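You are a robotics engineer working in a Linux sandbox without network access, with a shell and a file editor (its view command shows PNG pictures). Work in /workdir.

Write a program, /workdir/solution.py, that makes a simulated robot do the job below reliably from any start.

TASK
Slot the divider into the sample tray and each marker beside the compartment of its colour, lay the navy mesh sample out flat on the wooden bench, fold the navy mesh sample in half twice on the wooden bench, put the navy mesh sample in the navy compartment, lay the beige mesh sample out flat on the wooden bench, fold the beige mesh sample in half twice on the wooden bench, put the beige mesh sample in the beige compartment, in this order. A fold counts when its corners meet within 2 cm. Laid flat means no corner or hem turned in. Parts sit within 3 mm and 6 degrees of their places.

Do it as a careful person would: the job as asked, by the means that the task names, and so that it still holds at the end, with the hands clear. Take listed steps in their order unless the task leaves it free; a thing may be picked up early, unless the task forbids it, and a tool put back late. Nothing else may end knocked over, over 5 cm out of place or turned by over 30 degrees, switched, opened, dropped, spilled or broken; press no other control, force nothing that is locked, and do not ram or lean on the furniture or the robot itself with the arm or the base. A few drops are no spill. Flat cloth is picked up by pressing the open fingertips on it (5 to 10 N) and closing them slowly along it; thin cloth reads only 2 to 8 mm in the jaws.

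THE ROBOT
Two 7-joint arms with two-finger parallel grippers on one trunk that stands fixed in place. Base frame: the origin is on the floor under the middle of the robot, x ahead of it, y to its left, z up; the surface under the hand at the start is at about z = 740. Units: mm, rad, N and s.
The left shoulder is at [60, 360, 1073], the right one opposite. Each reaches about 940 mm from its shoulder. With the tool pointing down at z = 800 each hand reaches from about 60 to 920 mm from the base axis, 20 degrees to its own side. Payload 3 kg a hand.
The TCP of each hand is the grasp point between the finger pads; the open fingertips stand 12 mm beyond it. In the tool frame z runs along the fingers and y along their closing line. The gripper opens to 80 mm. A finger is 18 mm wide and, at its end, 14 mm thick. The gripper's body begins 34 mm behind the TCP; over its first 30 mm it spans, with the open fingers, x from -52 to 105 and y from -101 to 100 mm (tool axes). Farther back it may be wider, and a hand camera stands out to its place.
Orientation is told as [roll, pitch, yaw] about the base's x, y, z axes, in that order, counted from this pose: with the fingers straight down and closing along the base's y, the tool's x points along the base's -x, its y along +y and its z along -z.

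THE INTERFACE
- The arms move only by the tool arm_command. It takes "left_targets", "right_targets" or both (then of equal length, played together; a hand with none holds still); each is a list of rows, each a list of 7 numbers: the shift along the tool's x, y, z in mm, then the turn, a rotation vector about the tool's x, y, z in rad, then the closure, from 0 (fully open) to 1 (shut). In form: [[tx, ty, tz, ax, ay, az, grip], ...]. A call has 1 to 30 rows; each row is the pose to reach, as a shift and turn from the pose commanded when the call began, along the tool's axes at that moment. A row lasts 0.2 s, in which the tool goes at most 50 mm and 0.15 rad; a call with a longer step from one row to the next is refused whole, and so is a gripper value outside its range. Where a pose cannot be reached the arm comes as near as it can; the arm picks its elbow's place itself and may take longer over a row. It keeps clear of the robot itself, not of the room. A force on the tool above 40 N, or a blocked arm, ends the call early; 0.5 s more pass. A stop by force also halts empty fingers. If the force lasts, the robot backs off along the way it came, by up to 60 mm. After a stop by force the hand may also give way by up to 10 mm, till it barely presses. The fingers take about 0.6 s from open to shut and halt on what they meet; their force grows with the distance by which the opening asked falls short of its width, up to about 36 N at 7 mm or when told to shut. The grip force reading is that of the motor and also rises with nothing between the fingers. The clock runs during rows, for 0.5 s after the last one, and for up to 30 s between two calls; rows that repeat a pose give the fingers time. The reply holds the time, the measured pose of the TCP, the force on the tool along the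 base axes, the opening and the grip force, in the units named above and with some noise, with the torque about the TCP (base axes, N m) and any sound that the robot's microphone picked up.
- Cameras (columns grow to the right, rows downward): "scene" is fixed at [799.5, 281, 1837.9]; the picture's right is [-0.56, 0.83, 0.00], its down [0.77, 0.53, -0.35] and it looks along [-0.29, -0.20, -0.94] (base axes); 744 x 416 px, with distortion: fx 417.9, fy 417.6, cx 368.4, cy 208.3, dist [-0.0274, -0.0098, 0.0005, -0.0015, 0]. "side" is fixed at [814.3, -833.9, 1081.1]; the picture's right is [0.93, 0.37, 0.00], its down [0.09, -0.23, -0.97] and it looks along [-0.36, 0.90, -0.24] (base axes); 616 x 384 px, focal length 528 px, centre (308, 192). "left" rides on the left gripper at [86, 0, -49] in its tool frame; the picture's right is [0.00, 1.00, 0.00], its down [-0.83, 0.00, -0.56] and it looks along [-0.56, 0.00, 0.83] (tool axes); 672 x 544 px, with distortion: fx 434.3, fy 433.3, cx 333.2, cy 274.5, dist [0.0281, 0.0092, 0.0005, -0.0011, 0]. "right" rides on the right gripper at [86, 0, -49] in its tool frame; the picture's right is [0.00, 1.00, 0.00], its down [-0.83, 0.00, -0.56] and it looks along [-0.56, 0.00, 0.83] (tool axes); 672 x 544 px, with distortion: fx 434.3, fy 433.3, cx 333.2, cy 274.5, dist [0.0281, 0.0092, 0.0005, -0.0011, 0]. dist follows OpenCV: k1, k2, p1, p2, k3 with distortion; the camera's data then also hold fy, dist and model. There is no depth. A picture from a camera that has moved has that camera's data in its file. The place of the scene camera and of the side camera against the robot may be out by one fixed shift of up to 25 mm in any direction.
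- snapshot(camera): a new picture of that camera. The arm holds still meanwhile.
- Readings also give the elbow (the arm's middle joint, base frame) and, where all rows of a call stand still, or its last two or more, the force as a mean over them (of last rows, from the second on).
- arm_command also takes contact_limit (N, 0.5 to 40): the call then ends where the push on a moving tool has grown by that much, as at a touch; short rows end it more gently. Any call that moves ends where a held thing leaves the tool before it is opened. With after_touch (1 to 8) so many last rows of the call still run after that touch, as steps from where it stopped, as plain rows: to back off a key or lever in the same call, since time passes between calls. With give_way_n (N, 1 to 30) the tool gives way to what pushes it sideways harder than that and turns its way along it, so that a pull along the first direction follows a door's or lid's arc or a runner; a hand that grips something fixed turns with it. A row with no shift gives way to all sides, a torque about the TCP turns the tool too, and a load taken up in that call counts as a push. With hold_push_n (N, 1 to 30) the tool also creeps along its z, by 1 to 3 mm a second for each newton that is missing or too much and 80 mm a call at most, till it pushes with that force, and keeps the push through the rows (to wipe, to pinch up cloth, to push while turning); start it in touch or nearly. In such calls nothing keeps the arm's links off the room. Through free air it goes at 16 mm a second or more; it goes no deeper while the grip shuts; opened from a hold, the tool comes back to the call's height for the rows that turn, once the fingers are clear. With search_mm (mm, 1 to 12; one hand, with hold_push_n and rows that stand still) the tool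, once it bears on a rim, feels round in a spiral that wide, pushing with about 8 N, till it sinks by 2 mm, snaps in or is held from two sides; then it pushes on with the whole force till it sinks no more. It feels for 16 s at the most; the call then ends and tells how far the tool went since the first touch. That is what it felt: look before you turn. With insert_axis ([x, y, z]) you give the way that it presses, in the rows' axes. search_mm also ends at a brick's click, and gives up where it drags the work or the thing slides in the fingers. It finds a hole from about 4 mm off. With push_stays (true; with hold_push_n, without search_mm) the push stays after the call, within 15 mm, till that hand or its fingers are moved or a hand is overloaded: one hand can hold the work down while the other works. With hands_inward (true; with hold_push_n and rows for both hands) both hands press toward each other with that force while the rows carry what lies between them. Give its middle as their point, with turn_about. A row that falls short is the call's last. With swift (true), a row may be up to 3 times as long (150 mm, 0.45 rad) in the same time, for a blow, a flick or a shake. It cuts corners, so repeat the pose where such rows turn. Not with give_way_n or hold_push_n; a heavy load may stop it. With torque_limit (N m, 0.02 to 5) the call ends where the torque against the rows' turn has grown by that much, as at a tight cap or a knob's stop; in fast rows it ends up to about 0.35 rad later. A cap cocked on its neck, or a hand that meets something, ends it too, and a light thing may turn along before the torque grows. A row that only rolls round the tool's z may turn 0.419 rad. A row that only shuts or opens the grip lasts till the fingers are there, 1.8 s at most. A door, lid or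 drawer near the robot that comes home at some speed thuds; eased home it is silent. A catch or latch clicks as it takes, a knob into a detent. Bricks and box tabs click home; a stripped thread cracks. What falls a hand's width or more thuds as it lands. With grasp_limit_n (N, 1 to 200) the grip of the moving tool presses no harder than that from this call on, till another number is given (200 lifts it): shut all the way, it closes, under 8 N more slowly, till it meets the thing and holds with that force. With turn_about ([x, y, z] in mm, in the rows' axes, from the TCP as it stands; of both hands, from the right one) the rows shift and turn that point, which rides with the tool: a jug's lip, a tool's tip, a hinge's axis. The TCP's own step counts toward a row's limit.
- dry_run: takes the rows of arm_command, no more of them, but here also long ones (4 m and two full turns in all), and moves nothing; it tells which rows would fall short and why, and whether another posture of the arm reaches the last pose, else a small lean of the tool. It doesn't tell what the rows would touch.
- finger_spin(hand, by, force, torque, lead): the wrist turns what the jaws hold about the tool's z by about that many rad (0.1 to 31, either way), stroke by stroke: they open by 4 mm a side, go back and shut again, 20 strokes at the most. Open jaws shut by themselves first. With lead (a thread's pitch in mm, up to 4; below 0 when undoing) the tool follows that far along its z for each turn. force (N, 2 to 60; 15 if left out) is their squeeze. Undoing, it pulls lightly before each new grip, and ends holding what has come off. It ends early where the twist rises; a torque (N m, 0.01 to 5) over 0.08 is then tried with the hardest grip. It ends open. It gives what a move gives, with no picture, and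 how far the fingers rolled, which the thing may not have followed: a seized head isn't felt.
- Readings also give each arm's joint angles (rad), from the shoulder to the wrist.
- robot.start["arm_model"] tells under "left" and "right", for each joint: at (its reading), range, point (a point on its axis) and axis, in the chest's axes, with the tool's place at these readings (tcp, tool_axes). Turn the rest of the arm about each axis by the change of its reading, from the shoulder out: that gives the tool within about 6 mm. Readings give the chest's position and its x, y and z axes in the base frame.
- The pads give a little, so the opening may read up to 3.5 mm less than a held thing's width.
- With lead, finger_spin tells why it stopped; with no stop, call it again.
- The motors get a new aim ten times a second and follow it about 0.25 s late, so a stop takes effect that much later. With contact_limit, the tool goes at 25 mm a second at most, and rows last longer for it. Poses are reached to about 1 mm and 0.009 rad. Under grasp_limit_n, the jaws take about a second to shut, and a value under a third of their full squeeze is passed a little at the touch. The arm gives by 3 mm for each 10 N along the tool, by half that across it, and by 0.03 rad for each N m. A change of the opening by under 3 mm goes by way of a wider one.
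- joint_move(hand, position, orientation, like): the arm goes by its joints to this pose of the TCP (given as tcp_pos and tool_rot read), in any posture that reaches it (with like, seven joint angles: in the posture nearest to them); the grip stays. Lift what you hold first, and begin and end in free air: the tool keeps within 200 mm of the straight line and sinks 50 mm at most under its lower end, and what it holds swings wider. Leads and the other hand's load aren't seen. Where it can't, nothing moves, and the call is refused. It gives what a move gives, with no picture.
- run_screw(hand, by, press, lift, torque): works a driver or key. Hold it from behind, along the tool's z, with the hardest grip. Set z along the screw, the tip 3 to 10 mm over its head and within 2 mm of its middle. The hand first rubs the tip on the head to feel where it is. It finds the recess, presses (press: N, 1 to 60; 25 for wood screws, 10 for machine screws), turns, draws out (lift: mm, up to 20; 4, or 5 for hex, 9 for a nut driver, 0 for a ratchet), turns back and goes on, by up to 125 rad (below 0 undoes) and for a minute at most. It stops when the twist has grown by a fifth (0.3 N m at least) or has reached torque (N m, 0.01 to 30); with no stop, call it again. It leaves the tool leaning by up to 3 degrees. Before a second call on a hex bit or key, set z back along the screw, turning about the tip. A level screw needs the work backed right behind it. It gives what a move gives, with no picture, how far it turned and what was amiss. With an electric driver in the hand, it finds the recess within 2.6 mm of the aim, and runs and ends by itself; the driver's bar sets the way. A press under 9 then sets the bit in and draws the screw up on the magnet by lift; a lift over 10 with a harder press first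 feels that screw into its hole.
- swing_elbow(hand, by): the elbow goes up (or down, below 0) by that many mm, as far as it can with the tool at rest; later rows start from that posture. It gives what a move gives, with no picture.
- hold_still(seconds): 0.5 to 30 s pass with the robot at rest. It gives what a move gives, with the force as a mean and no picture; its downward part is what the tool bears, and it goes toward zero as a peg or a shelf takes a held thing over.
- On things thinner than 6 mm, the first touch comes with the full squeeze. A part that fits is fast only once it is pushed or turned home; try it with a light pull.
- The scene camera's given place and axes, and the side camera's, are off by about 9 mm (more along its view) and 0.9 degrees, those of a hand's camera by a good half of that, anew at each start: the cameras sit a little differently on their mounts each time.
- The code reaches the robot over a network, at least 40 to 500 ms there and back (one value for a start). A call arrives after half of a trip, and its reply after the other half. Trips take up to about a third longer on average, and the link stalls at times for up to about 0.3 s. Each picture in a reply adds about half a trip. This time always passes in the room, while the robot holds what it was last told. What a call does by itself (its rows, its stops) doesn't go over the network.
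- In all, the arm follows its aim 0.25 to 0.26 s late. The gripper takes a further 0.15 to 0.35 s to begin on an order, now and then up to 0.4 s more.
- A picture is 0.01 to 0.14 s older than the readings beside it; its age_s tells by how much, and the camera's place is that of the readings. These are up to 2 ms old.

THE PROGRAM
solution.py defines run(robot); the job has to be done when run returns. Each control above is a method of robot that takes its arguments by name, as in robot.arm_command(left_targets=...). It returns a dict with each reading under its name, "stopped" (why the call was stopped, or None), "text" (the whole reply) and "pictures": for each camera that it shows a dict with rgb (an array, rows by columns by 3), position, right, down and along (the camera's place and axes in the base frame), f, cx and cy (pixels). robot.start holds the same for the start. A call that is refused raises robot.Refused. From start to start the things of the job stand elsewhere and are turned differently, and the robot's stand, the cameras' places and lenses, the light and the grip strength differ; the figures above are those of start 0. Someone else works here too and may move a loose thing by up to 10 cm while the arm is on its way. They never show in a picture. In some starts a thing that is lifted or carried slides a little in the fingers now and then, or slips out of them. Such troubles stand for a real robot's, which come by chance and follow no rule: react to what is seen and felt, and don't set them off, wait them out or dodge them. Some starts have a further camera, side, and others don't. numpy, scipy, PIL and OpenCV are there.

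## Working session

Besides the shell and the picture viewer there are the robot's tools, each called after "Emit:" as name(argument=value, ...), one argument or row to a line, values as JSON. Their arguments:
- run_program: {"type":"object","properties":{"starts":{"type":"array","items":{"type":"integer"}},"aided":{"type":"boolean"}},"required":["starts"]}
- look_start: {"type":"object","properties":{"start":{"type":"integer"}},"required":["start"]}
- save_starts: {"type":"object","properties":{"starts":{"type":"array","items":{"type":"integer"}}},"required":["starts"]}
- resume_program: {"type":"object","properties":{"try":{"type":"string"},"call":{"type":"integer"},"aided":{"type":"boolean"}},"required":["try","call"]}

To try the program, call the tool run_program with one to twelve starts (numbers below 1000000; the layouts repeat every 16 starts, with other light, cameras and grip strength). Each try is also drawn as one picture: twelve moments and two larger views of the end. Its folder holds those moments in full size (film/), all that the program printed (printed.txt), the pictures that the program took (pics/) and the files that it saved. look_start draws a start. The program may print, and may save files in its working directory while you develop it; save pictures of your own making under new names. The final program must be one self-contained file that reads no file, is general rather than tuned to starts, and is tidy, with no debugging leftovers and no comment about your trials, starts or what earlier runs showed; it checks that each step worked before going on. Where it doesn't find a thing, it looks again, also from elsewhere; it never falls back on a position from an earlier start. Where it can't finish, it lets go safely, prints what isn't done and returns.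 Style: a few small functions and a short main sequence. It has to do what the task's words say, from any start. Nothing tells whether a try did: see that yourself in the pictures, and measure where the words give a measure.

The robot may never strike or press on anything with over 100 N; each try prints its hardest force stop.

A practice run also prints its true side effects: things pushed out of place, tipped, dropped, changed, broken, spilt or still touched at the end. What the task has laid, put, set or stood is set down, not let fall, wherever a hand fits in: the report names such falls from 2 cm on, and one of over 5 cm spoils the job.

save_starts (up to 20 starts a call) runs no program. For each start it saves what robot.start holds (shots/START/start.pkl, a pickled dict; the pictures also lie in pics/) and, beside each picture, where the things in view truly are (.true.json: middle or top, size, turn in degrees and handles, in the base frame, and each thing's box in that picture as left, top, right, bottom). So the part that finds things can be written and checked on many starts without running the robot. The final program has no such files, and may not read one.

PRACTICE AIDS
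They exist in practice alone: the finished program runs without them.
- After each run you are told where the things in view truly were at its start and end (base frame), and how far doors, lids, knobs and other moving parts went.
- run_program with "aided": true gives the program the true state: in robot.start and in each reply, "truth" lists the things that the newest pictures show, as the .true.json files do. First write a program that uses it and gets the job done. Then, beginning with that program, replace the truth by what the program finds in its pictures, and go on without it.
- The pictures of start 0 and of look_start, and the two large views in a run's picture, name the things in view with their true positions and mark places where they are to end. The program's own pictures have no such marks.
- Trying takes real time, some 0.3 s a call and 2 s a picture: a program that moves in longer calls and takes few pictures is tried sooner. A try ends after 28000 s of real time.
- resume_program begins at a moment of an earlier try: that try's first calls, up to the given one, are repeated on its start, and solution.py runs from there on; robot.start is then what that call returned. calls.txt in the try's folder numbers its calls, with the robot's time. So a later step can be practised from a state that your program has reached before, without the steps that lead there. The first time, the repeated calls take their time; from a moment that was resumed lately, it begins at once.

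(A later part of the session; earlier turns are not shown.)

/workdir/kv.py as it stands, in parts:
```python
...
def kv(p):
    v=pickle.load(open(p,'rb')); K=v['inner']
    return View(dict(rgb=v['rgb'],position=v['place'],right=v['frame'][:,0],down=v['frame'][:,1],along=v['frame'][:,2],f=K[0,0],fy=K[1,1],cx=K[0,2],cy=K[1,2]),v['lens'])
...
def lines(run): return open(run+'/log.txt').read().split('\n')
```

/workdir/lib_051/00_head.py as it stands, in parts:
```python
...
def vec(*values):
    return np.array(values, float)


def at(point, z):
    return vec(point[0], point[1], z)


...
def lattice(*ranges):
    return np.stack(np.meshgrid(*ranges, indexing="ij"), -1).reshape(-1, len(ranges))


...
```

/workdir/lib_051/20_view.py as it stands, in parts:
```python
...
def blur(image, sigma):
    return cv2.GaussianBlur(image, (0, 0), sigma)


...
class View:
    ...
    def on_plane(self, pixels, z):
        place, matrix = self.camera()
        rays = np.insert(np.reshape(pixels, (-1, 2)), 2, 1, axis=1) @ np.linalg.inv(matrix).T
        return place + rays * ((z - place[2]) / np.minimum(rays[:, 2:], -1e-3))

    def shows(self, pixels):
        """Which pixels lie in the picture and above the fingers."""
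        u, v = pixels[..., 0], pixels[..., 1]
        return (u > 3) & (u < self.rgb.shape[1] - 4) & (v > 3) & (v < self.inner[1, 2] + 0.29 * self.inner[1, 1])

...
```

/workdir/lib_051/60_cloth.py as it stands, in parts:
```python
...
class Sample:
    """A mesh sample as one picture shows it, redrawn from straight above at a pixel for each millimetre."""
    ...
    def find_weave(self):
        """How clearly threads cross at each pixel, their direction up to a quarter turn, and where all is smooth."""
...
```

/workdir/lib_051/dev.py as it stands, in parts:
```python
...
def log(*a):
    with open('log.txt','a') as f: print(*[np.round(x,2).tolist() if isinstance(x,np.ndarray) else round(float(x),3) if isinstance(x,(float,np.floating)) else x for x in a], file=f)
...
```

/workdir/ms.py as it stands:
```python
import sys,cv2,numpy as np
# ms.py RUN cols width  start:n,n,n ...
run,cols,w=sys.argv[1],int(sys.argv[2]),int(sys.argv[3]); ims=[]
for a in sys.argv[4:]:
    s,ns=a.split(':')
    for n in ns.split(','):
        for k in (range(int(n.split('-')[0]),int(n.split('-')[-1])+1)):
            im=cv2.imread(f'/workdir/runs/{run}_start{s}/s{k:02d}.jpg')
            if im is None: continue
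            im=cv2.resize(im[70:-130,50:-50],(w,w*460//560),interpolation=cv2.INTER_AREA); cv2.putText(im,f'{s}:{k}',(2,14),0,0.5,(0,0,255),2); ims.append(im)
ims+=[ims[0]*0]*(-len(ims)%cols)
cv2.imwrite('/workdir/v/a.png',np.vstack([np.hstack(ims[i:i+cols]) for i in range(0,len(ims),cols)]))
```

View /workdir/v/a.png

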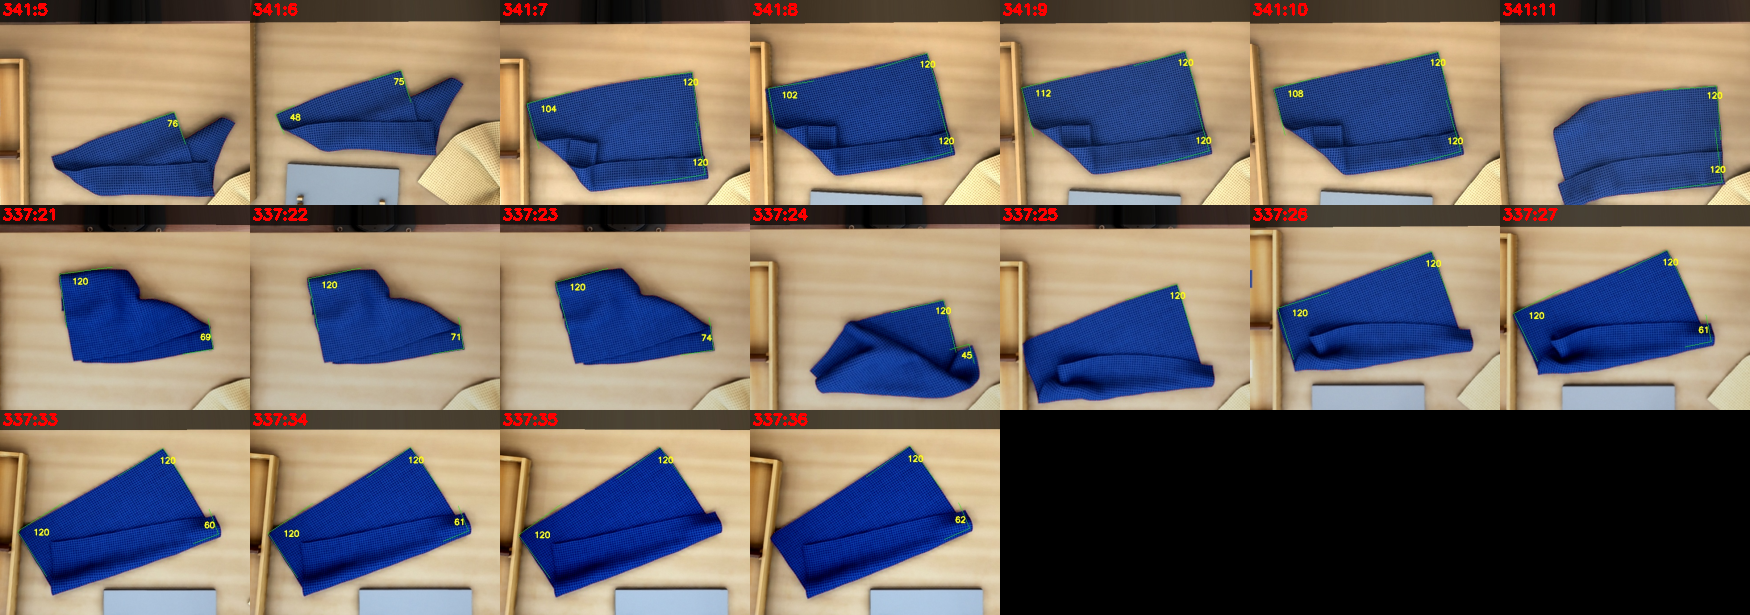

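```bash
cd /workdir; sed -n '1,/^RIGID/p' runs/051_start336/log.txt | grep -v "^  #" | cut -c1-150 | sed 's/\.0\b//g' | head -70; cat lib/50_cell.py
```

```text
P 30 (73, 13, 76, 14)
tray_in 0.6 0.88
tray [602.94, -300.05, 740] -0.145 [0.88, 0.87, 0.87, 0.87]
left lens [-0.05, 0.95, 0.86, 0.78, 2.66, -3.36] 0.84
divider 5 [0.91, 0.9, 0.79]
navy 5 [1.01, 0.8]
beige 5 [0.88]
found navy [783.26, -104.14, 751.77] [0.14, 0.99, -0.06]
found beige [712.73, 119.34, 765.37] [0.21, -0.06, 0.97]
found divider [813.49, 49.76, 766.7] [-0, -0, 1]
plan divider [45, 0, 9] [-0.37, 0, -0.93] 0.087
last look 0.674 [-1.67, -0.18, -0.81]
tray_near 0.68 [-0.73, -0.01, 0]
felt divider [-1, 1] -10.364 [-2.71, -2.49, 12.9] [3.1, 3.2, 1.1]
left to go divider {} [-2.61, -2.19, 3.7]
left to go divider {} [-2.61, -2.59, -2.5]
pressed divider 0.4
pressed divider 0.3
tray_near 0.89 [-1.55, -2.49, 0]
seated divider 0.759 [[-1.83, 0.43], [-1.83, 0.45]]
navy 5 [1.04, 0.81, 0.77]
beige 5 [0.92]
found beige [714.49, 119.02, 764.77] [0.2, 0.02, 0.98]
found navy [784.5, -104.04, 751.2] [0.13, 0.99, -0.04]
free [0, 0, 0] 185.946
rearrange navy [0, 7, 0] [0, -1, 0] 0 [-0, 1, 0]
last look 0.887 [-0.74, 0.31, -0.51]
navy 5 [1.03]
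beige 5 [0.93]
found beige [714.3, 118.66, 764.99] [0.2, 0.02, 0.98]
found navy [777.3, -111.75, 747.33] [0, 1, 0]
free [0, 0, 0] 187.211
rearrange navy [13, 7, 0] [0, -1, 0] 0 [0, 1, 0]
last look 0.923 [-0.02, 0.24, -2.22]
navy 5 [0.93]
beige 5 [0.93]
found beige [714.6, 119.15, 764.77] [0.2, 0.02, 0.98]
found navy [777.64, -111.69, 747.01] [-0, 1, -0]
free [0, 0, 0] 185.397
rearrange navy [13, 7, 0] [0, -1, 0] 0 [-0, 1, -0]
last look 0.917 [0.07, 0.86, 0.47]
navy 5 [1.1, 0.82]
beige 5 [0.75]
found beige [714.21, 117.71, 764.49] [0.19, 0.01, 0.98]
found navy [531.46, 26.64, 746.27] [0, 1, 0]
free [10, 110, 0] 104.69
rearrange navy [0, 11, 13] [0, -0.93, -0.37] 0 [0, 0.16, 0.99]
last look 0.935 [-0.73, 0.62, 1.07]
navy 5 [0.97]
beige 5 [0.77]
found beige [713.5, 117.45, 765] [0.18, 0, 0.98]
found navy [538.19, 139.63, 760.08] [0, 0, 1]
plan navy [0, 0, 12] [0, 0, -1] 0
last look 0.789 [-0.91, -0.07, 0.05]
navy 5 [1.01]
beige 5 []
found navy [543.98, 19.53, 761.75] [0, -0, 1]
plan navy [0, 0, 12] [0, 0, -1] 0
last look 0.757 [-1.11, 0.79, 0.16]
navy 5 [0.92]
beige 5 []
found navy [520.74, -306.55, 766.08] [0, 0, 1]
plan navy [0, 0, 12] [0, 0, -1] 0
last look 0.777 [-0.29, -0.72, 0.08]
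tray_near 0.74 [-0.19, -0.27, 0]
felt navy [1, 1] -2.382 [-2.35, 2.92, 6.1] [2.1, -0.5, 1.2]
left to go navy {} [-2.15, 2.92, 0.1]
pressed navy 0.5
beige 5 [0.7]
found beige [713.55, 118.4, 764.7] [0.19, 0.01, 0.98]
# ---------------------------------------------------------------- fitting out the tray

# A marker's and the divider's way into the slot: shifts of the lowest corner along and across it, pitch and roll.
ENTRY = np.array([[(-4, -3.5, .12, .22), (-4, 1, .12, .22), (-4, 2.5, .12, 0), (3, 2.5, .12, 0), (3.5, 2.5, 0, 0)],
                  [(-3, -2.5, .05, .3), (3, -2.5, .05, .3), (3, -2.5, -.02, .3), (3, 1.5, -.02, .3), (3, 2.5, 0, 0)]])


class Cell:
    """The robot at the bench, with what it has seen of the tray and the parts."""

    def __init__(self, robot):
        self.arms = Arms(robot)
        self.tray = None
        self.parts = {}
        self.last_seen = {}
        self.misses = []

    def survey_tray(self):
        """Finds the tray and, from several sides of it, how the right camera sits on its mount."""
        arms = self.arms
        arms.park("left")
        for x, y in ((600, -330), (600, 50), (560, -700), (600, -330)):
            view = arms.look("right", vec(x, y, BENCH), 620, 0.42)
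            pose = view and tray_in(view)
            if not pose:
                continue
            views = [view] + [arms.look("right", pose[0], *how) for how in ((480, 0.2, 0), (380, 0.3, 1.57), (420, 0.4, -0.9))]
            views = [view for view in views if view]
            seeds = [TRAY.fit([view], *TRAY.hunt([view], pose[0][None], pose[1][None], [10, 10, 6, .02, .02, .03]),
                              range(6), signed=True) for view in views]
            self.tray = TRAY.fit(views, at(pose[0], BENCH), yawed(bearing(pose[1][:, 0])), [0, 1, 5],
                                 [arms.lens["right"]], True, seeds)
            log('tray', self.tray[0], np.degrees(bearing(self.tray[1][:, 0])), [round(float(TRAY.score([view], *self.tray)), 2) for view in views])
            if len(views) > 2 and min(TRAY.score([view], *self.tray) for view in views) > 0.5:
                return
            arms.lens["right"][:] = 0
        raise Trouble("the tray was not found")

    def survey_left(self):
        """Finds, from the tray, how the left camera sits on its mount."""
        arms = self.arms
        arms.park("right")
        for how in ((560, 0.6, -1.2), (620, 0.7, -1.0), (520, 0.7, -1.4)):
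            view = arms.look("left", self.tray[0] + [0, 60, 0], *how)
            if view:
                seed = TRAY.hunt([view], self.tray[0][None], self.tray[1][None], [10, 10, 6, .02, .02, .03])
                TRAY.fit([view], *self.tray, [], [arms.lens["left"]], True, [TRAY.fit([view], *seed, range(6), signed=True)])
                log('left lens', arms.lens['left'] * [100, 100, 100, 1, 1, 1], TRAY.score([view], *self.tray))
                if TRAY.score([view], *self.tray) > 0.5:
                    break
                arms.lens["left"][:] = 0
        arms.park("left")

    def check_tray(self):
        """Looks where the tray stands now, and returns the picture."""
        for how in ((450, 0.2, 0.0), (560, 0.3, 1.2), (600, 0.4, -0.6)):
            view = self.arms.look("right", self.tray[0], *how)
            pose = view and (tray_near(view, *self.tray, 8) or tray_near(view, *self.tray, 120))
            if pose:
                self.tray = pose
                return view
        raise Trouble("the tray was lost from sight")

    def doubt(self, places):
        """What speaks against a part being at each place: the tray's wood is there, or a grasp there came to nothing."""
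        inside = clearance(places, fixed_boxes(self.tray)[:4]) < 1.5
        return inside + sum(0.1 * (np.linalg.norm(places - place, axis=-1) < 15) for place in self.misses)

    def find_parts(self, name, others):
        """Looks for a part, first where it was last, then all over the bench; notes the others seen with it."""
        first = at(self.last_seen.get(name, self.tray[0] + [130, 350, 0]), BENCH)
        spots = sorted(self.tray[0] + lattice((-120, 180), (-250, 50, 350, 650), [0]), key=lambda spot: span(spot, first))
        for k, spot in enumerate(([first] * 2 + spots) * 2):
            if k == 10:
                self.misses = []
            ways = ((450, 0.45, 0.3), (380, 0.5, 1.2), (420, 0.55, -0.4)) if k != 1 else ((300, 0.3, 0), (330, 0.4, 1.7), (330, 0.6, 0.7))
            views = [view for view in (self.arms.look("right", spot, *how) for how in ways) if view]
            for level in () if len(views) < 2 else (5,) if name == "divider" else (5, 27, 16):
                pose = search_part(views, name, spot, level, self.doubt, 0.64 + 0.1 * (level > 5) - 0.08 * (k >= 10))
                if pose:
                    found = {other: search_part(views, other, spot, 5, self.doubt, 0.66) for other in others}
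                    for each, pose in {**found, name: pose}.items():
                        if pose:
                            self.parts[each], self.last_seen[each] = pose, pose[0]
                            log('found', each, pose[0], pose[1][2], *truth(each, pose))
                    return views
        raise Trouble(f"the {NAME[name]} was not found")

    def obstacles(self, name):
        return fixed_boxes(self.tray) + [(*pose, SIZE[other]) for other, pose in self.parts.items() if other != name]

    def free_spot(self, room):
        """A bare place on the bench beside the tray."""
        wanted = at(self.tray[0] + [-70, 330, 0], BENCH)
        spots, view = grid(wanted, 120, 10), self.arms.look("right", wanted, 520, 0.1)
        if view is None:
            raise Trouble("no place to put a part down is in view")
        spot = spots[np.argmax(np.minimum(view.room_at(spots), room) - 0.1 * np.linalg.norm(spots - wanted, axis=1))]
        log('free', spot - wanted, view.room_at(spots).max())
        return spot

    def holds(self, hand, grasp):
        return abs(self.arms.width(hand) - grasp.width + 1) < 3

    def let_go(self, hand, gap):
        arms = self.arms
        arms.move(hand, gap=gap, rows=2)
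        arms.glide({hand: [(arms.pos(hand) - arms.axes(hand)[:, 2] * 25,), (arms.pos(hand) - arms.axes(hand)[:, 2] * 25 + UP * 50,)]},
                   step=15)

    def pick(self, name, grasp, views):
        """Takes a part up with the right hand, if a last look shows it still in its place."""
        arms, pose = self.arms, self.parts.pop(name)
        pos, axes = grasp.hand(pose, closed=False)
        arms.move("right", gap=80)
        if not arms.travel("right", pos - axes[:, 2] * 65, axes) and not arms.travel("right", pos + UP * 60, axes):
            return False
        view = arms.photo("right")
        self.misses.append(pose[0])
        nearby = BOX[name].hunt([view], pose[0][None], pose[1][None], [1, 1, 1, .01, .01, .01], 5)
        log('last look', BOX[name].score([view], *nearby), nearby[0] - pose[0])
        if BOX[name].score([view], *nearby) < 0.35 or np.linalg.norm(nearby[0] - pose[0]) > 7:
            return False
        pos, axes = grasp.hand(refine(views + [view], name, *pose), closed=False)
        arms.move("right", pos - axes[:, 2] * 32, axes, grasp.gap(), rows=4, step=12)
        arms.touch("right", pos, axes)
        if np.linalg.norm(pos - arms.pos("right")) < 8:
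            arms.move("right", gap=0)
        if not self.holds("right", grasp):
            self.let_go("right", grasp.gap())
            return False
        pos = arms.pos("right")
        # More than a newton hanging from the hand means that the part has caught on something.
        if arms.move("right", pos + UP * 16, step=4, contact_limit=6) and arms.weight("right") < 1.2:
            self.misses = []
            arms.move("right", pos + UP * 60, step=15)
            return self.holds("right", grasp)
        log('CAUGHT', arms.now['right_contact_force'])
        arms.touch("right", pos)
        self.let_go("right", grasp.gap())
        return False

    def bring(self, hand, name, grasp, goal, height):
        """Carries the held part to that height over a goal; tells whether it is there and still held."""
        arms = self.arms
        pos, axes = grasp.hand(goal)
        above = at(pos, max(pos[2] + 60, arms.pos(hand)[2]))
        done = arms.carry(hand, above, axes) and arms.move(hand, pos + UP * height, axes, step=15)
        self.last_seen[name] = arms.pos(hand) - arms.axes(hand) @ grasp.frame.T @ grasp.point
        return done and self.holds(hand, grasp)

    def put_down(self, hand, name, grasp, goal):
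        if self.bring(hand, name, grasp, goal, 20):
            self.arms.touch(hand, grasp.hand(goal)[0] - UP * 12, limit=2.5)
        self.let_go(hand, grasp.gap() + 8)

    def feel_in(self, name, grasp, goal, way):
        """Dips one corner of the held part into its slot, slides it up to the slot's walls and sets it straight."""
        arms, rim = self.arms, TRAY_HEIGHT - SLOT[name][2]

        def hand(signs, step, height):
            along, across, pitch, roll = step * np.tile(signs, 2)
            corner, axes = SIZE[name] * [*signs, -1] / 2, goal[1] @ spin([0, pitch, 0]) @ spin([-roll, 0, 0])
            return grasp.hand((goal[0] + goal[1] @ (corner + [along, across, height]) - axes @ corner, axes))

        def free(pos, axes):
            return clearance(pos + hand_points(grasp.width) @ axes.T, fixed_boxes(self.tray)).min() > 3 and arms.reaches("right", pos, axes)

        first, *steps = ENTRY[int(name == "divider")]
        near_end = np.sign(grasp.point[0]) or way
        signs = next((signs for signs in lattice([near_end, -near_end], [way, -way]) if free(*hand(signs, first, rim))), None)
        if signs is not None:
            arms.move("right", *hand(signs, first, rim + 14), step=15)
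            arms.settle("right", *hand(signs, first, rim + 5))
            arms.move("right", *hand(signs, first, rim - 14), step=1.2, contact_limit=1.5)
            height = (arms.pos("right") - hand(signs, first, 0)[0])[2]
            down = (-arms.axes("right")[2]).tolist()
            arms.glide({"right": [hand(signs, step, height) for step in steps]}, rows=6, hold_push_n=3.5, insert_axis=down)
            log('felt', name, signs, height - rim, arms.pos('right') - grasp.hand(goal)[0], arms.now['right_contact_force'])

    def insert(self, name, grasp, goal):
        """Feels the held part into its slot; if it will not go, the part is stood on the bench."""
        arms = self.arms
        for attempt, way in enumerate((1, -1, 1)):
            if not self.bring("right", name, grasp, goal, 75):
                return False
            pose = tray_near(arms.photo("right"), *self.tray, 8)
            self.tray = pose or self.tray
            if not pose:
                self.check_tray()
            centre, axes = seat(self.tray, name)
            goal = centre, axes @ yawed(np.pi * (axes[:, 0] @ goal[1][:, 0] < 0))
            if not self.bring("right", name, grasp, goal, 45):
                return False
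            self.feel_in(name, grasp, goal, way)
            pos, axes = grasp.hand(goal)
            for search in ({}, {}, {"search_mm": 3}, {"search_mm": 3})[:2 + attempt]:
                if arms.pos("right")[2] > pos[2] + 2 and self.holds("right", grasp):
                    arms.move("right", rows=10, hold_push_n=7, insert_axis=(-axes[2]).tolist(), **search)
                    log('left to go', name, search, arms.pos('right') - pos)
            if arms.pos("right")[2] < pos[2] + 4 or arms.touch("right", at(arms.pos("right"), pos[2] + 40), limit=12):
                self.let_go("right", grasp.width + 12)
                return True
        spot = self.free_spot(130)
        self.put_down("right", name, grasp, (spot + UP * SIZE[name][2] / 2, goal[1]))
        return False

    def press_home(self, name):
        """Presses on top of the slotted part with shut fingers; tells whether it is down on the tray's floor."""
        arms, (centre, axes) = self.arms, seat(self.tray, name)
        heights = []
        for shift in (85, -85) if name == "divider" else (0,):
            pos = centre + axes[:, 0] * shift + UP * (SIZE[name][2] / 2 + TIP)
            turn = tool(wrap(bearing(axes[:, 1]), np.pi))
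            arms.move("right", gap=2)
            if not arms.carry("right", pos + UP * 45, turn):
                return False
            arms.move("right", pos + UP * 26, step=10)
            arms.touch("right", pos - UP * 5, limit=10)
            heights.append(arms.pos("right")[2] - pos[2])
            log('pressed', name, heights[-1])
            arms.move("right", pos + UP * 45, step=15)
        return max(np.abs(heights)) < 2

    def looks_seated(self, name, view):
        """Whether a picture shows both ends of a part in their places."""
        centre, axes = seat(self.tray, name)
        box, guesses = Box(SIZE[name], SIZE[name][0] / 12), combine(grid(centre, 12, 3), yawed(np.arange(-8, 9) * 4 / SIZE[name][0]) @ axes)
        pose = box.hunt([view], *guesses, [1.5, 1.5, 0, 0, 0, 2 / SIZE[name][0]])
        ends = pose[0] - centre + np.outer([-1, 1], pose[1][:, 0] - axes[:, 0]) * SIZE[name][0] / 2
        log('seated', name, box.score([view], *pose), ends @ axes[:, :2])
        return box.score([view], *pose) > 0.3 and abs(ends @ axes[:, 1]).max() < 6

    def is_home(self, name):
        return self.press_home(name) and (name != "divider" or self.looks_seated(name, self.check_tray()))

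    def hand_over(self, grasp, goal, spot):
        """The left hand takes the divider, which the right holds by its edges, and stands it on the bench."""
        arms = self.arms
        if not self.bring("right", "divider", grasp, goal, 0):
            return
        approach, outward = vec(0, -1, -1) / np.sqrt(2) @ goal[1], -np.sign(grasp.point[0]) * np.eye(3)[0]
        second = Grasp(outward * 70 - approach * 9, np.c_[outward, np.cross(approach, outward), approach], 0, SIZE["divider"][1])
        pos, axes = second.hand(goal)
        arms.move("left", gap=45)
        if arms.travel("left", pos - axes[:, 2] * 90, axes):
            arms.move("left", pos - axes[:, 2] * 35, axes, step=15)
            arms.touch("left", pos, axes)
            arms.move("left", gap=0, rows=8)
        if self.holds("left", second):
            self.let_go("right", 60)
            arms.park("right")
            turn = spin([np.pi / 4, 0, 0]) @ goal[1]
            self.put_down("left", "divider", second, (spot + UP * SIZE["divider"][2] / 2, turn))
        else:
            self.let_go("left", 45)
            arms.park("left")
            self.put_down("right", "divider", grasp, (spot + UP * SIZE["divider"][1] / 2, spin([-np.pi / 4, 0, 0]) @ goal[1]))
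        arms.park("left")

    def rearrange(self, name, views):
        """Moves a part to a bare place, and stands it up if that can be done."""
        pose, size = self.parts[name], SIZE[name]
        spot, flat = self.free_spot(size[0] / 2 + 60), levelled(pose[1])
        turns = yawed(np.radians([0, 45, -45, 90, -90, 135, -135, 180]))
        choices = [[(spot + UP * (abs(turn[2]) @ size / 2), turn) for turn in turns @ spin([tilt, 0, 0])] for tilt in (0, 0.16, -0.16)]
        choices.append([(spot + UP * (abs(flat[2]) @ size / 2), turn) for turn in sorted(turns @ flat, key=lambda turn: -turn[1, 2])])
        passing = name == "divider" and abs(flat[2, 1]) > 0.5
        if passing:
            lying = yawed(-bearing(flat[:, 0])) @ flat
            choices = [[(vec(520, 0, BENCH + 150), spin([np.pi / 4, 0, 0]) @ turn @ lying) for turn in yawed(vec(0, np.pi))]]
        for goals in choices:
            plan = plan_transfer(self.arms, grasps(name, pose[1]), pose, goals, self.obstacles(name))
            if plan:
                log('rearrange', name, plan[0].point, plan[0].frame[:, 2], plan[0].skew, plan[1][1][2])
                if self.pick(name, plan[0], views):
                    self.hand_over(*plan, spot) if passing else self.put_down("right", name, *plan)
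                return
        self.misses.append(pose[0])

    def slot(self, name, waiting):
        """Puts a part into its slot; waiting names the parts that still stand about."""
        for _ in range(14):
            self.parts.pop(name, None)
            views = self.find_parts(name, waiting)
            pose, (centre, axes) = self.parts[name], seat(self.tray, name)
            plan, upright = None, abs(pose[1][2, 2]) > 0.8
            if upright and span(pose[0], centre) < 6 and pose[0][2] < centre[2] + 10 and self.is_home(name):
                break
            if upright:
                pose = self.parts[name] = pose[0], pose[1] * [1, np.sign(pose[1][2, 2]), np.sign(pose[1][2, 2])]
                thin = [grasp for grasp in grasps(name, pose[1]) if grasp.width == SIZE[name][1]]
                plan = plan_transfer(self.arms, thin, pose, [(centre, axes), (centre, axes @ yawed(np.pi))], self.obstacles(name))
            in_the_way = [other for other in waiting if other in self.parts and upright
                          and clearance(self.parts[other][0], [(*pose, SIZE[name])]) < 90]
            if plan:
                log('plan', name, plan[0].point, plan[0].frame[:, 2], plan[0].skew)
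                if self.pick(name, plan[0], views) and self.insert(name, *plan) and self.is_home(name):
                    break
            else:
                self.rearrange(min(in_the_way, key=lambda other: self.parts[other][0][1], default=name), views)
        else:
            raise Trouble(f"the {NAME[name]} would not go into its slot")
        self.parts[name] = seat(self.tray, name)

    def check_parts(self):
        """Makes sure that the parts still sit in their slots: by a look, and where that leaves a doubt by a touch."""
        view = self.check_tray()
        for name in NAME:
            if not self.looks_seated(name, view) and not self.press_home(name):
                self.slot(name, [])
```

```bash
cd /workdir; sed -n '1,/^RIGID/p' runs/051_start336/log.txt | grep -v "^  #" | cut -c1-110 | sed 's/\.0\b//g' | tail -n +71 | grep -E "tray_|felt|left to|plan|pressed"; echo; grep -v "^  #" runs/051_start343/log.txt | grep -A14 "oblique 6" | cut -c1-150;  grep -v "^  #" runs/051_start342/log.txt | grep -B6 -A6 "SNAG" | cut -c1-150; python3 ms.py 051 9 200 343:24-32 343:33-41 345:28-45 342:19-36
```

```text
plan beige [0, 0, 12] [0, 0, -1] 0
plan beige [0, 0, 12] [0, 0, -1] 0
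plan beige [0, 0, 12] [0, 0, -1] 0
tray_near 0.77 [-1.06, 2.56, 0]
felt beige [1, 1] -2.582 [-2.26, 2.2, 6] [3.7, -3.2, -0.1]
left to go beige {} [-1.86, 2.1, 0.1]
pressed beige 0.2

oblique 6
see s24 beige 31304 True [697.0, -357.0] 208 161 88.3 [120, 120, 120] 
lay drag 0 0
drag right False [667.94, -373.27, 758.11] [474.69, 152.24, 768.0]
see s25 beige 31078 True [696.0, -357.0] 206 161 88.1 [120, 120, 120] 
lay drag 0 0
drag right False [708.1, -373.54, 760.58] [474.79, 152.33, 768.0]
see s26 beige 31141 True [697.0, -357.0] 209 161 88.8 [120, 120, 120, 120] 
lay drag 0 0
drag right False [667.52, -333.07, 761.27] [474.78, 152.32, 768.0]
see s27 beige 31363 True [696.0, -357.0] 207 161 88.3 [120, 120, 120, 103] 
lay drag 0 0
drag right False [667.2, -412.94, 762.99] [474.73, 152.28, 768.0]
pinched [4.8] [[666.0, -412.0, 770.0]] 6 0
see s28 beige 43823 True [539.0, 87.0] 321 225 93.8 [60] 
still right [1.09, 0.28]
pinched [4.4, 3.2] [[592.0, -83.0, 757.0], [476.0, -332.0, 757.0]] 6 1
spring [0.1, 3.6]
spring [0.0, 3.3]
spring [0.0, 3.4]
spring [0.0, 3.5]
SNAG right
SNAG right
see s23 beige 38602 False [574.0, -25.0] 287 180 45.0 [65, 72] 
see s24 beige 41171 True [579.0, -19.0] 299 187 51.3 [64, 68, 82] 
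lay wide 0 0
still right [1.36, 0.42]
pinched [4.1, 9.5] [[696.0, 18.0, 762.0], [500.0, -94.0, 760.0]] 6 0
taut True 225.892 295.7
```

View /workdir/v/a.png

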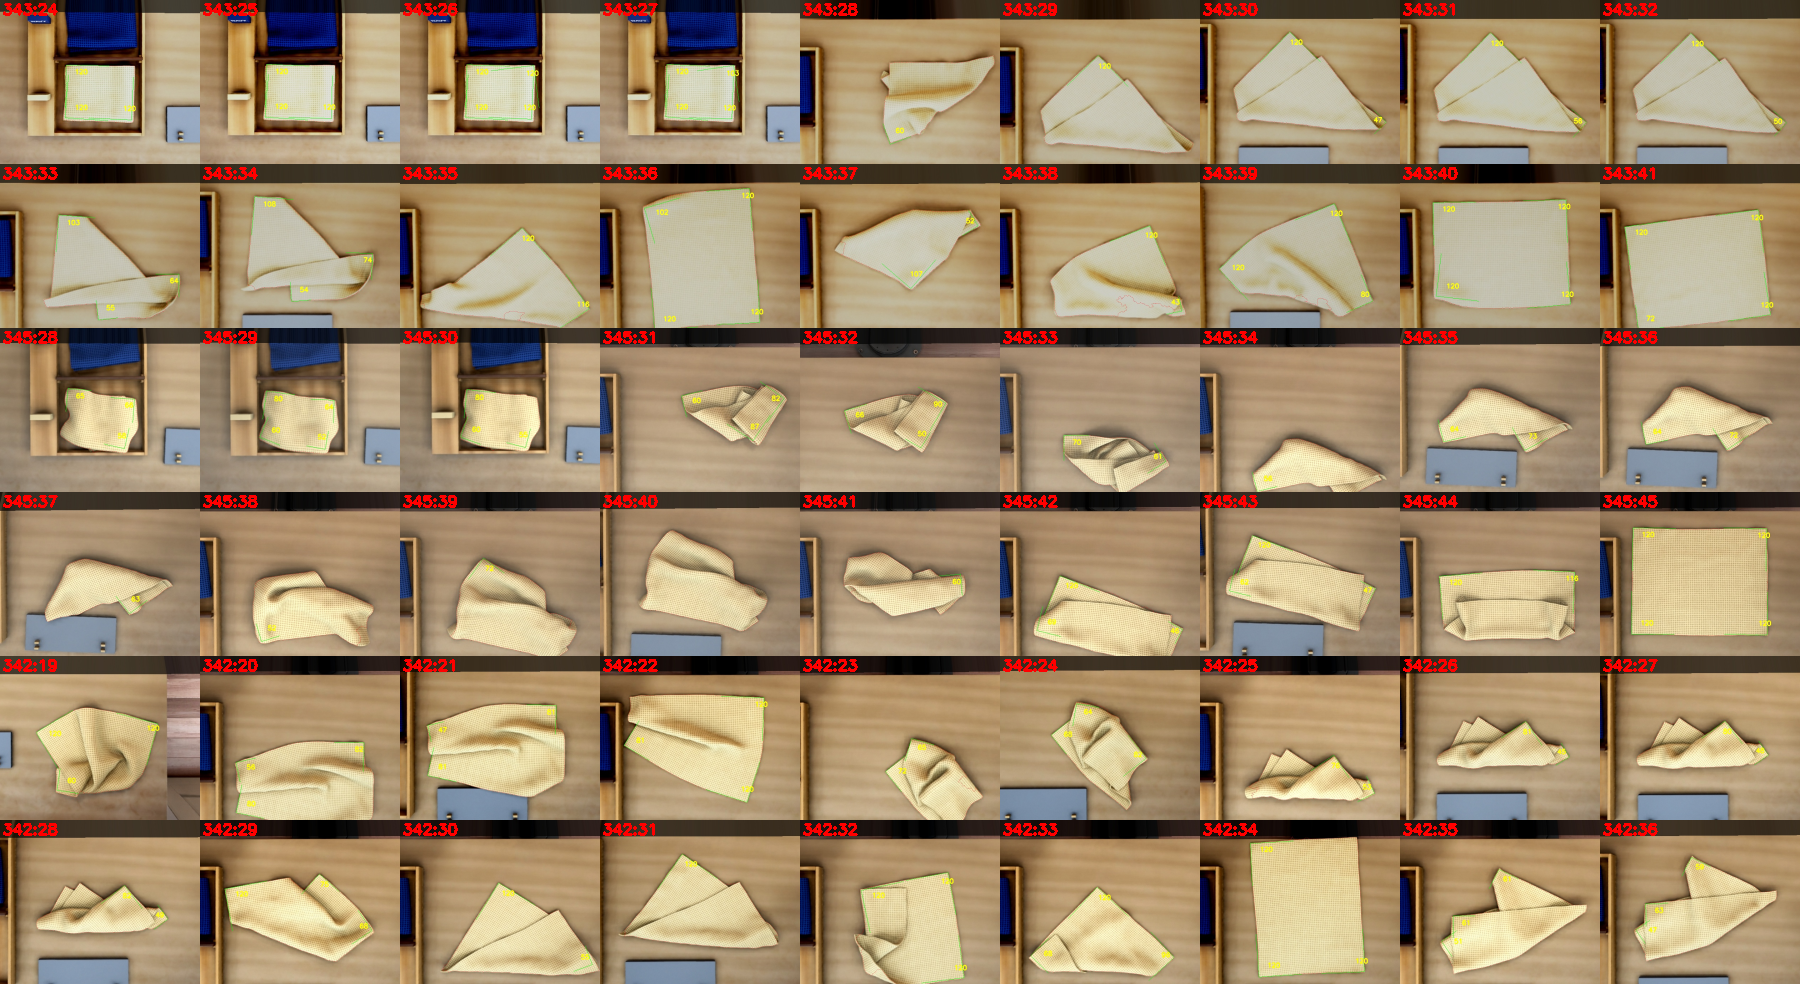

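```bash
cd /workdir; cat > t43.py <<'E'
exec(open('kv.py').read())
def margin(V,reach,z):
    view=V[0]; centre=view.on_plane(view.inner[:2,2]-[0,57],z)[0]
    m=Sample.__new__(Sample); m.origin, steps = vec(centre[0] - reach, centre[1] - reach, z), np.arange(2 * reach)
    pixels = view.pixels(m.origin + lattice(steps, steps, [0])).reshape(2 * reach, -1, 2).astype(np.float32)
    m.seen = view.shows(pixels); rgb = blur(view.rgb, 0.4 * view.inner[0, 0] / np.linalg.norm(view.place - at(centre, z)))
    rgb = np.clip(cv2.remap(rgb, pixels, None, cv2.INTER_CUBIC, borderMode=cv2.BORDER_REPLICATE), 0, 255); m.tone = np.log((rgb + 12) / (280 - rgb))
    weave, _, bare = m.find_weave(); b = blur(np.log((rgb[..., 2] + 12) / (rgb[..., 0] + 12)), 2)
    c=np.median(b[reach:reach+40,reach:reach+40]); return c, np.median(b[bare])
for r in sorted(glob.glob('runs/051_*')):
    out=[]; col='navy'; seen=set(); tray=False
    for l in lines(r):
        if l.startswith('FLAT'): col=l.split()[1]; tray=False
        if l.startswith('STACK'): tray=True
        if l.startswith('inspect 4') and (col,tray) not in seen:
            seen.add((col,tray)); c,b=margin([kv(f'{r}/{l.split()[2]}_0.pkl')],110,760); out.append('%s%s %.2f(%.2f)'%(col[0],'T' if tray else 'B',c-b,b))
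    print(r[-3:],*out)
E
python3 t43.py; grep -A12 "drag right False \[667.94" runs/051_start343/log.txt | cut -c1-140
```

```text
336 nB 1.30(-0.35) nT 1.30(-0.38) bB 0.02(-0.34) bT 0.20(-0.52)
337 nB 1.22(-0.26) nT 1.26(-0.33)
338 nB 1.29(-0.29) nT 1.28(-0.32) bB 0.10(-0.28) bT 0.20(-0.45)
339 nB 1.27(-0.53) nT 1.28(-0.48) bB 0.03(-0.52) bT 0.20(-0.62)
340 nB 1.28(-0.34) nT 1.29(-0.37) bB 0.07(-0.34) bT 0.22(-0.54)
341 nB 1.30(-0.43) nT 1.31(-0.47) bB 0.07(-0.42) bT 0.18(-0.59)
342 nB 1.29(-0.32) nT 1.28(-0.37) bB 0.08(-0.32)
343 nB 1.19(-0.26) nT 1.28(-0.35) bB 0.20(-0.25) bT 0.36(-0.46)
344 nB 1.28(-0.43) nT 1.28(-0.43) bB 0.10(-0.43) bT 0.25(-0.62)
345 nB 1.30(-0.34) nT 1.30(-0.36) bB 0.05(-0.34) bT 0.16(-0.50)
346 nB 1.29(-0.39) nT 1.29(-0.42) bB 0.08(-0.38) bT 0.25(-0.59)
347 nB 1.28(-0.38) nT 1.30(-0.43) bB 0.13(-0.37) bT 0.11(-0.37)
drag right False [667.94, -373.27, 758.11] [474.69, 152.24, 768.0]
  #565 joint 4s t=1032  r [697.8, -373.3, 959.6] f[0.3, -0.5, -0.2] w79.8
  #566 arm_c 1s t=1034  r [667.4, -373.2, 871.9] f[0.0, 0.9, -0.3] w79.8
  #567 snap right
  #568 arm_c 1s t=1035  r [669.5, -373.0, 920.1] f[0.5, 0.8, -1.0] w79.8
  #569 joint 2s t=1038  r [703.1, -359.9, 1154.1] f[-0.1, 0.7, 0.0] w79.8
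  #570 hold_ 1s t=1040 
  #571 snap right
  #572 arm_c 1s t=1042  r [672.9, -373.7, 1154.9] f[-0.2, 0.7, -0.3] w79.8
  #573 snap right
  #574 arm_c 1s t=1044  r [679.0, -276.6, 1153.9] f[0.9, -0.2, -0.8] w79.8
  #575 snap right
see s25 beige 31078 True [696.0, -357.0] 206 161 88.1 [120, 120, 120] 
```

```bash
cd /workdir; cat lib/40_grasp.py lib/35_tray.py; sed -n 1,30p lib/30_rigid.py
```

```text
# ---------------------------------------------------------------- planning grasps

def hand_points(gap):
    """Points on the outside of a hand, in its tool frame."""
    x, side, outer, z = lattice([-9, 0, 9], [-1, 1], [0, 0.5, 1], np.arange(TIP, -35, -7.5)).T
    fingers = np.c_[x, side * (gap / 2 + outer * (14 + 0.6 * (TIP - z))), z]
    return np.r_[fingers, lattice(np.linspace(-52, 105, 12), np.linspace(-100, 100, 14), [-34])]


def clearance(points, boxes):
    """The distance from each point to the nearest of the boxes, given as (centre, axes, size)."""
    return np.min([np.linalg.norm(np.maximum(abs((points - centre) @ axes) - size / 2, 0), axis=-1)
                   for centre, axes, size in boxes], axis=0)


def fixed_boxes(tray):
    """The tray's walls and floor, and the bench under it."""
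    centre, axes = tray
    blocks = [(0, -120, 15, 410, 70, 30), (0, 151, 15, 410, 8, 30), (-201, 0, 15, 8, 310, 30), (201, 0, 15, 8, 310, 30),
              (0, 0, 3, 410, 310, 6), (0, 0, -100, 4000, 4000, 200)]
    return [(centre + axes @ block[:3], axes, vec(*block[3:])) for block in blocks]


def seat(tray, name):
    """The pose of a part that sits in its slot."""
    centre, axes = tray
    return centre + axes @ (SLOT[name] + UP * SIZE[name][2] / 2), axes @ yawed(np.pi / 2)


class Grasp(NamedTuple):
    point: np.ndarray       # the TCP in the part's frame
    frame: np.ndarray       # the tool's axes in the part's frame, once the pads hold it
    skew: float             # how far the pads slant against the part before they close
    width: float

    def gap(self):
        return self.width + 16 + 40 * abs(self.skew)

    def hand(self, pose, closed=True):
        """The hand's pose for a pose of the part."""
        slant = spin(self.frame[:, 0] * self.skew * (not closed))
        return pose[0] + pose[1] @ self.point, pose[1] @ slant @ self.frame


def grasps(name, axes):
    """Ways to hold a part as it rests, the plainest first."""
    size, unit, options = SIZE[name], np.eye(3), []
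    top = np.argmax(abs(axes[2]))
    up = unit[top] * np.sign(axes[2, top])
    deepest = size[1] - TIP - 2 if top == 1 else 9
    leans, skews = np.radians([0, -11, 11, -22, 22, -33, 33, -45, 45, -57, 57]), np.radians([0, -5, 5, -10, 10, -15, 15, -20, 20])
    for across in (k for k in range(3) if k != top and size[k] < 60):
        shifts = (0, -13, 13) if name != "divider" else (45, 60, 75, 90) if across == 1 else (65, 85)
        for sign, shift, lean, skew, rise in lattice([-1, 1], shifts, leans, skews, (0, 4)):
            frame = np.c_[np.cross(unit[across] * sign, -up), unit[across] * sign, -up]
            point = up * (size[top] / 2 - deepest + rise) + frame[:, 0] * shift
            cost = abs(lean) + 2.5 * abs(skew) + abs(shift) / 100 + rise / 10
            options.append((cost, Grasp(point, frame @ spin([0, lean, 0]), skew, size[across])))
    return [grasp for _, grasp in sorted(options, key=lambda option: option[0])]


def plan_transfer(arms, options, pose, goals, boxes):
    """One of the grasps, and one of the goals to which the right hand can take the part with it, or None."""
    def room(pos, axes, points):
        far = np.linalg.norm(pos - 207 * axes[:, 2] - arms.shoulder("right")) > 800
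        return 0 if far else clearance(pos + points @ axes.T, boxes).min()

    def reaches(pos, axes):
        return arms.reaches("right", pos, axes) and arms.reaches("right", pos + UP * 60, axes)

    for margin in (6, 1):
        for grasp in options:
            points, (pos, axes) = hand_points(grasp.gap()), grasp.hand(pose, closed=False)
            if room(pos, axes, points) > 1 and room(pos + UP * 6, axes, points) > margin:
                free = [goal for goal in goals if room(*grasp.hand(goal), points) > 1]
                goal = free and reaches(pos, axes) and next((goal for goal in free if reaches(*grasp.hand(goal))), None)
                if goal:
                    return grasp, goal
    return None
# ---------------------------------------------------------------- the tray

SLOT = {"navy": vec(-100, -120, 16), "beige": vec(100, -120, 16), "divider": vec(0, 31, 6)}
COMPARTMENT = {"navy": vec(-100, 31, 6), "beige": vec(100, 31, 6)}
TRAY_HEIGHT = 30.0
TRAY_RIM = (frame_edges(0, 0, TRAY_HEIGHT, 410, 310, True) + frame_edges(0, 31, TRAY_HEIGHT, 394, 232, False))
TRAY = Shape(TRAY_RIM + [edge for colour in COMPARTMENT for edge in
                         frame_edges(*COMPARTMENT[colour], 40, 120, colour == "beige")
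                         + frame_edges(*SLOT[colour][:2], TRAY_HEIGHT, 14.6, 50.6, False)], 6, least=0.08)


def tray_in(view):
    """The tray's pose from one picture, going by its navy label, or None."""
    for least in (0.6, 0.45, 0.33, 0.24):
        _, labels, stats, _ = cv2.connectedComponentsWithStats((view.blue > least).astype(np.uint8))
        for label in np.flatnonzero(stats[1:, 4] > 200) + 1:
            spots = view.on_plane(np.argwhere(labels == label)[:, ::-1], BENCH + 6)[:, :2]
            middle, size, degrees = cv2.minAreaRect(spots.astype(np.float32))
            if 90 < max(size) < 150 and 25 < min(size) < 60:
                axes = yawed(np.radians(degrees) + (size[0] > size[1]) * np.pi / 2 + vec(0, np.pi))
                pose = TRAY.hunt([view], at(middle, BENCH + 6) - axes @ COMPARTMENT["navy"], axes, [6, 6, 5, .01, .01, .03])
                log('tray_in', least, TRAY.score([view], *pose))
                if TRAY.score([view], *pose) > 0.35:
                    return pose
    return None


def tray_near(view, centre, axes, reach):
    """The tray's pose from one picture, if it is within reach of a given pose, or None."""
    centres, turns = combine(grid(centre, reach, min(8, reach / 2)), yawed(np.arange(-reach, reach + 1, 8) / 200) @ axes)
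    best = np.argsort(-Shape(TRAY_RIM, 20).score([view], centres, turns, 1))[:300]
    pose = TRAY.hunt([view], centres[best], turns[best], [3, 3, 0, 0, 0, 0.015])
    log('tray_near', TRAY.score([view], *pose), pose[0] - centre)
    return TRAY.fit([view], *pose, [0, 1, 5], signed=True) if TRAY.score([view], *pose) > 0.5 else None
# ---------------------------------------------------------------- finding rigid things

class Shape:
    """Points along a thing's edges: each with its edge's direction and the normals of its two faces."""

    def __init__(self, edges, spacing, least=0.4):
        rows = []
        for a, b, first, second in edges:
            length = np.linalg.norm(b - a)
            count = max(2, round(length / spacing))
            rows += [(a + (b - a) * (i + 0.5) / count, (b - a) / length, first, second) for i in range(count)]
        self.points, self.along, *self.faces = np.moveaxis(np.array(rows, np.float32), 1, 0)
        self.least = least * len(rows)

    def project(self, view, centres, axes):
        """For many poses: the points' pixels, their edges' normals in the picture, and which of them show."""
        place, matrix = view.camera()
        turn = np.moveaxis(matrix @ axes, 1, 0).astype(np.float32)
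        u, v, w = turn @ self.points.T + (matrix @ (centres - place).T).astype(np.float32)[..., None]
        du, dv, dw = turn @ self.along.T
        w = np.maximum(w, 1)
        u, v = u / w, v / w
        nx, ny = dv - v * dw, u * dw - du
        length = np.sqrt(nx * nx + ny * ny) + 1e-6
        sight = np.einsum("ni,nij->nj", place - centres, axes).astype(np.float32)
        facing = np.maximum(*(sight @ face.T - (self.points * face).sum(1) for face in self.faces))
        pixels = np.stack([u, v], -1)
        return pixels, nx / length, ny / length, (facing > 0.05 * w) & view.shows(pixels)

    def score(self, views, centres, axes, scale=0):
```

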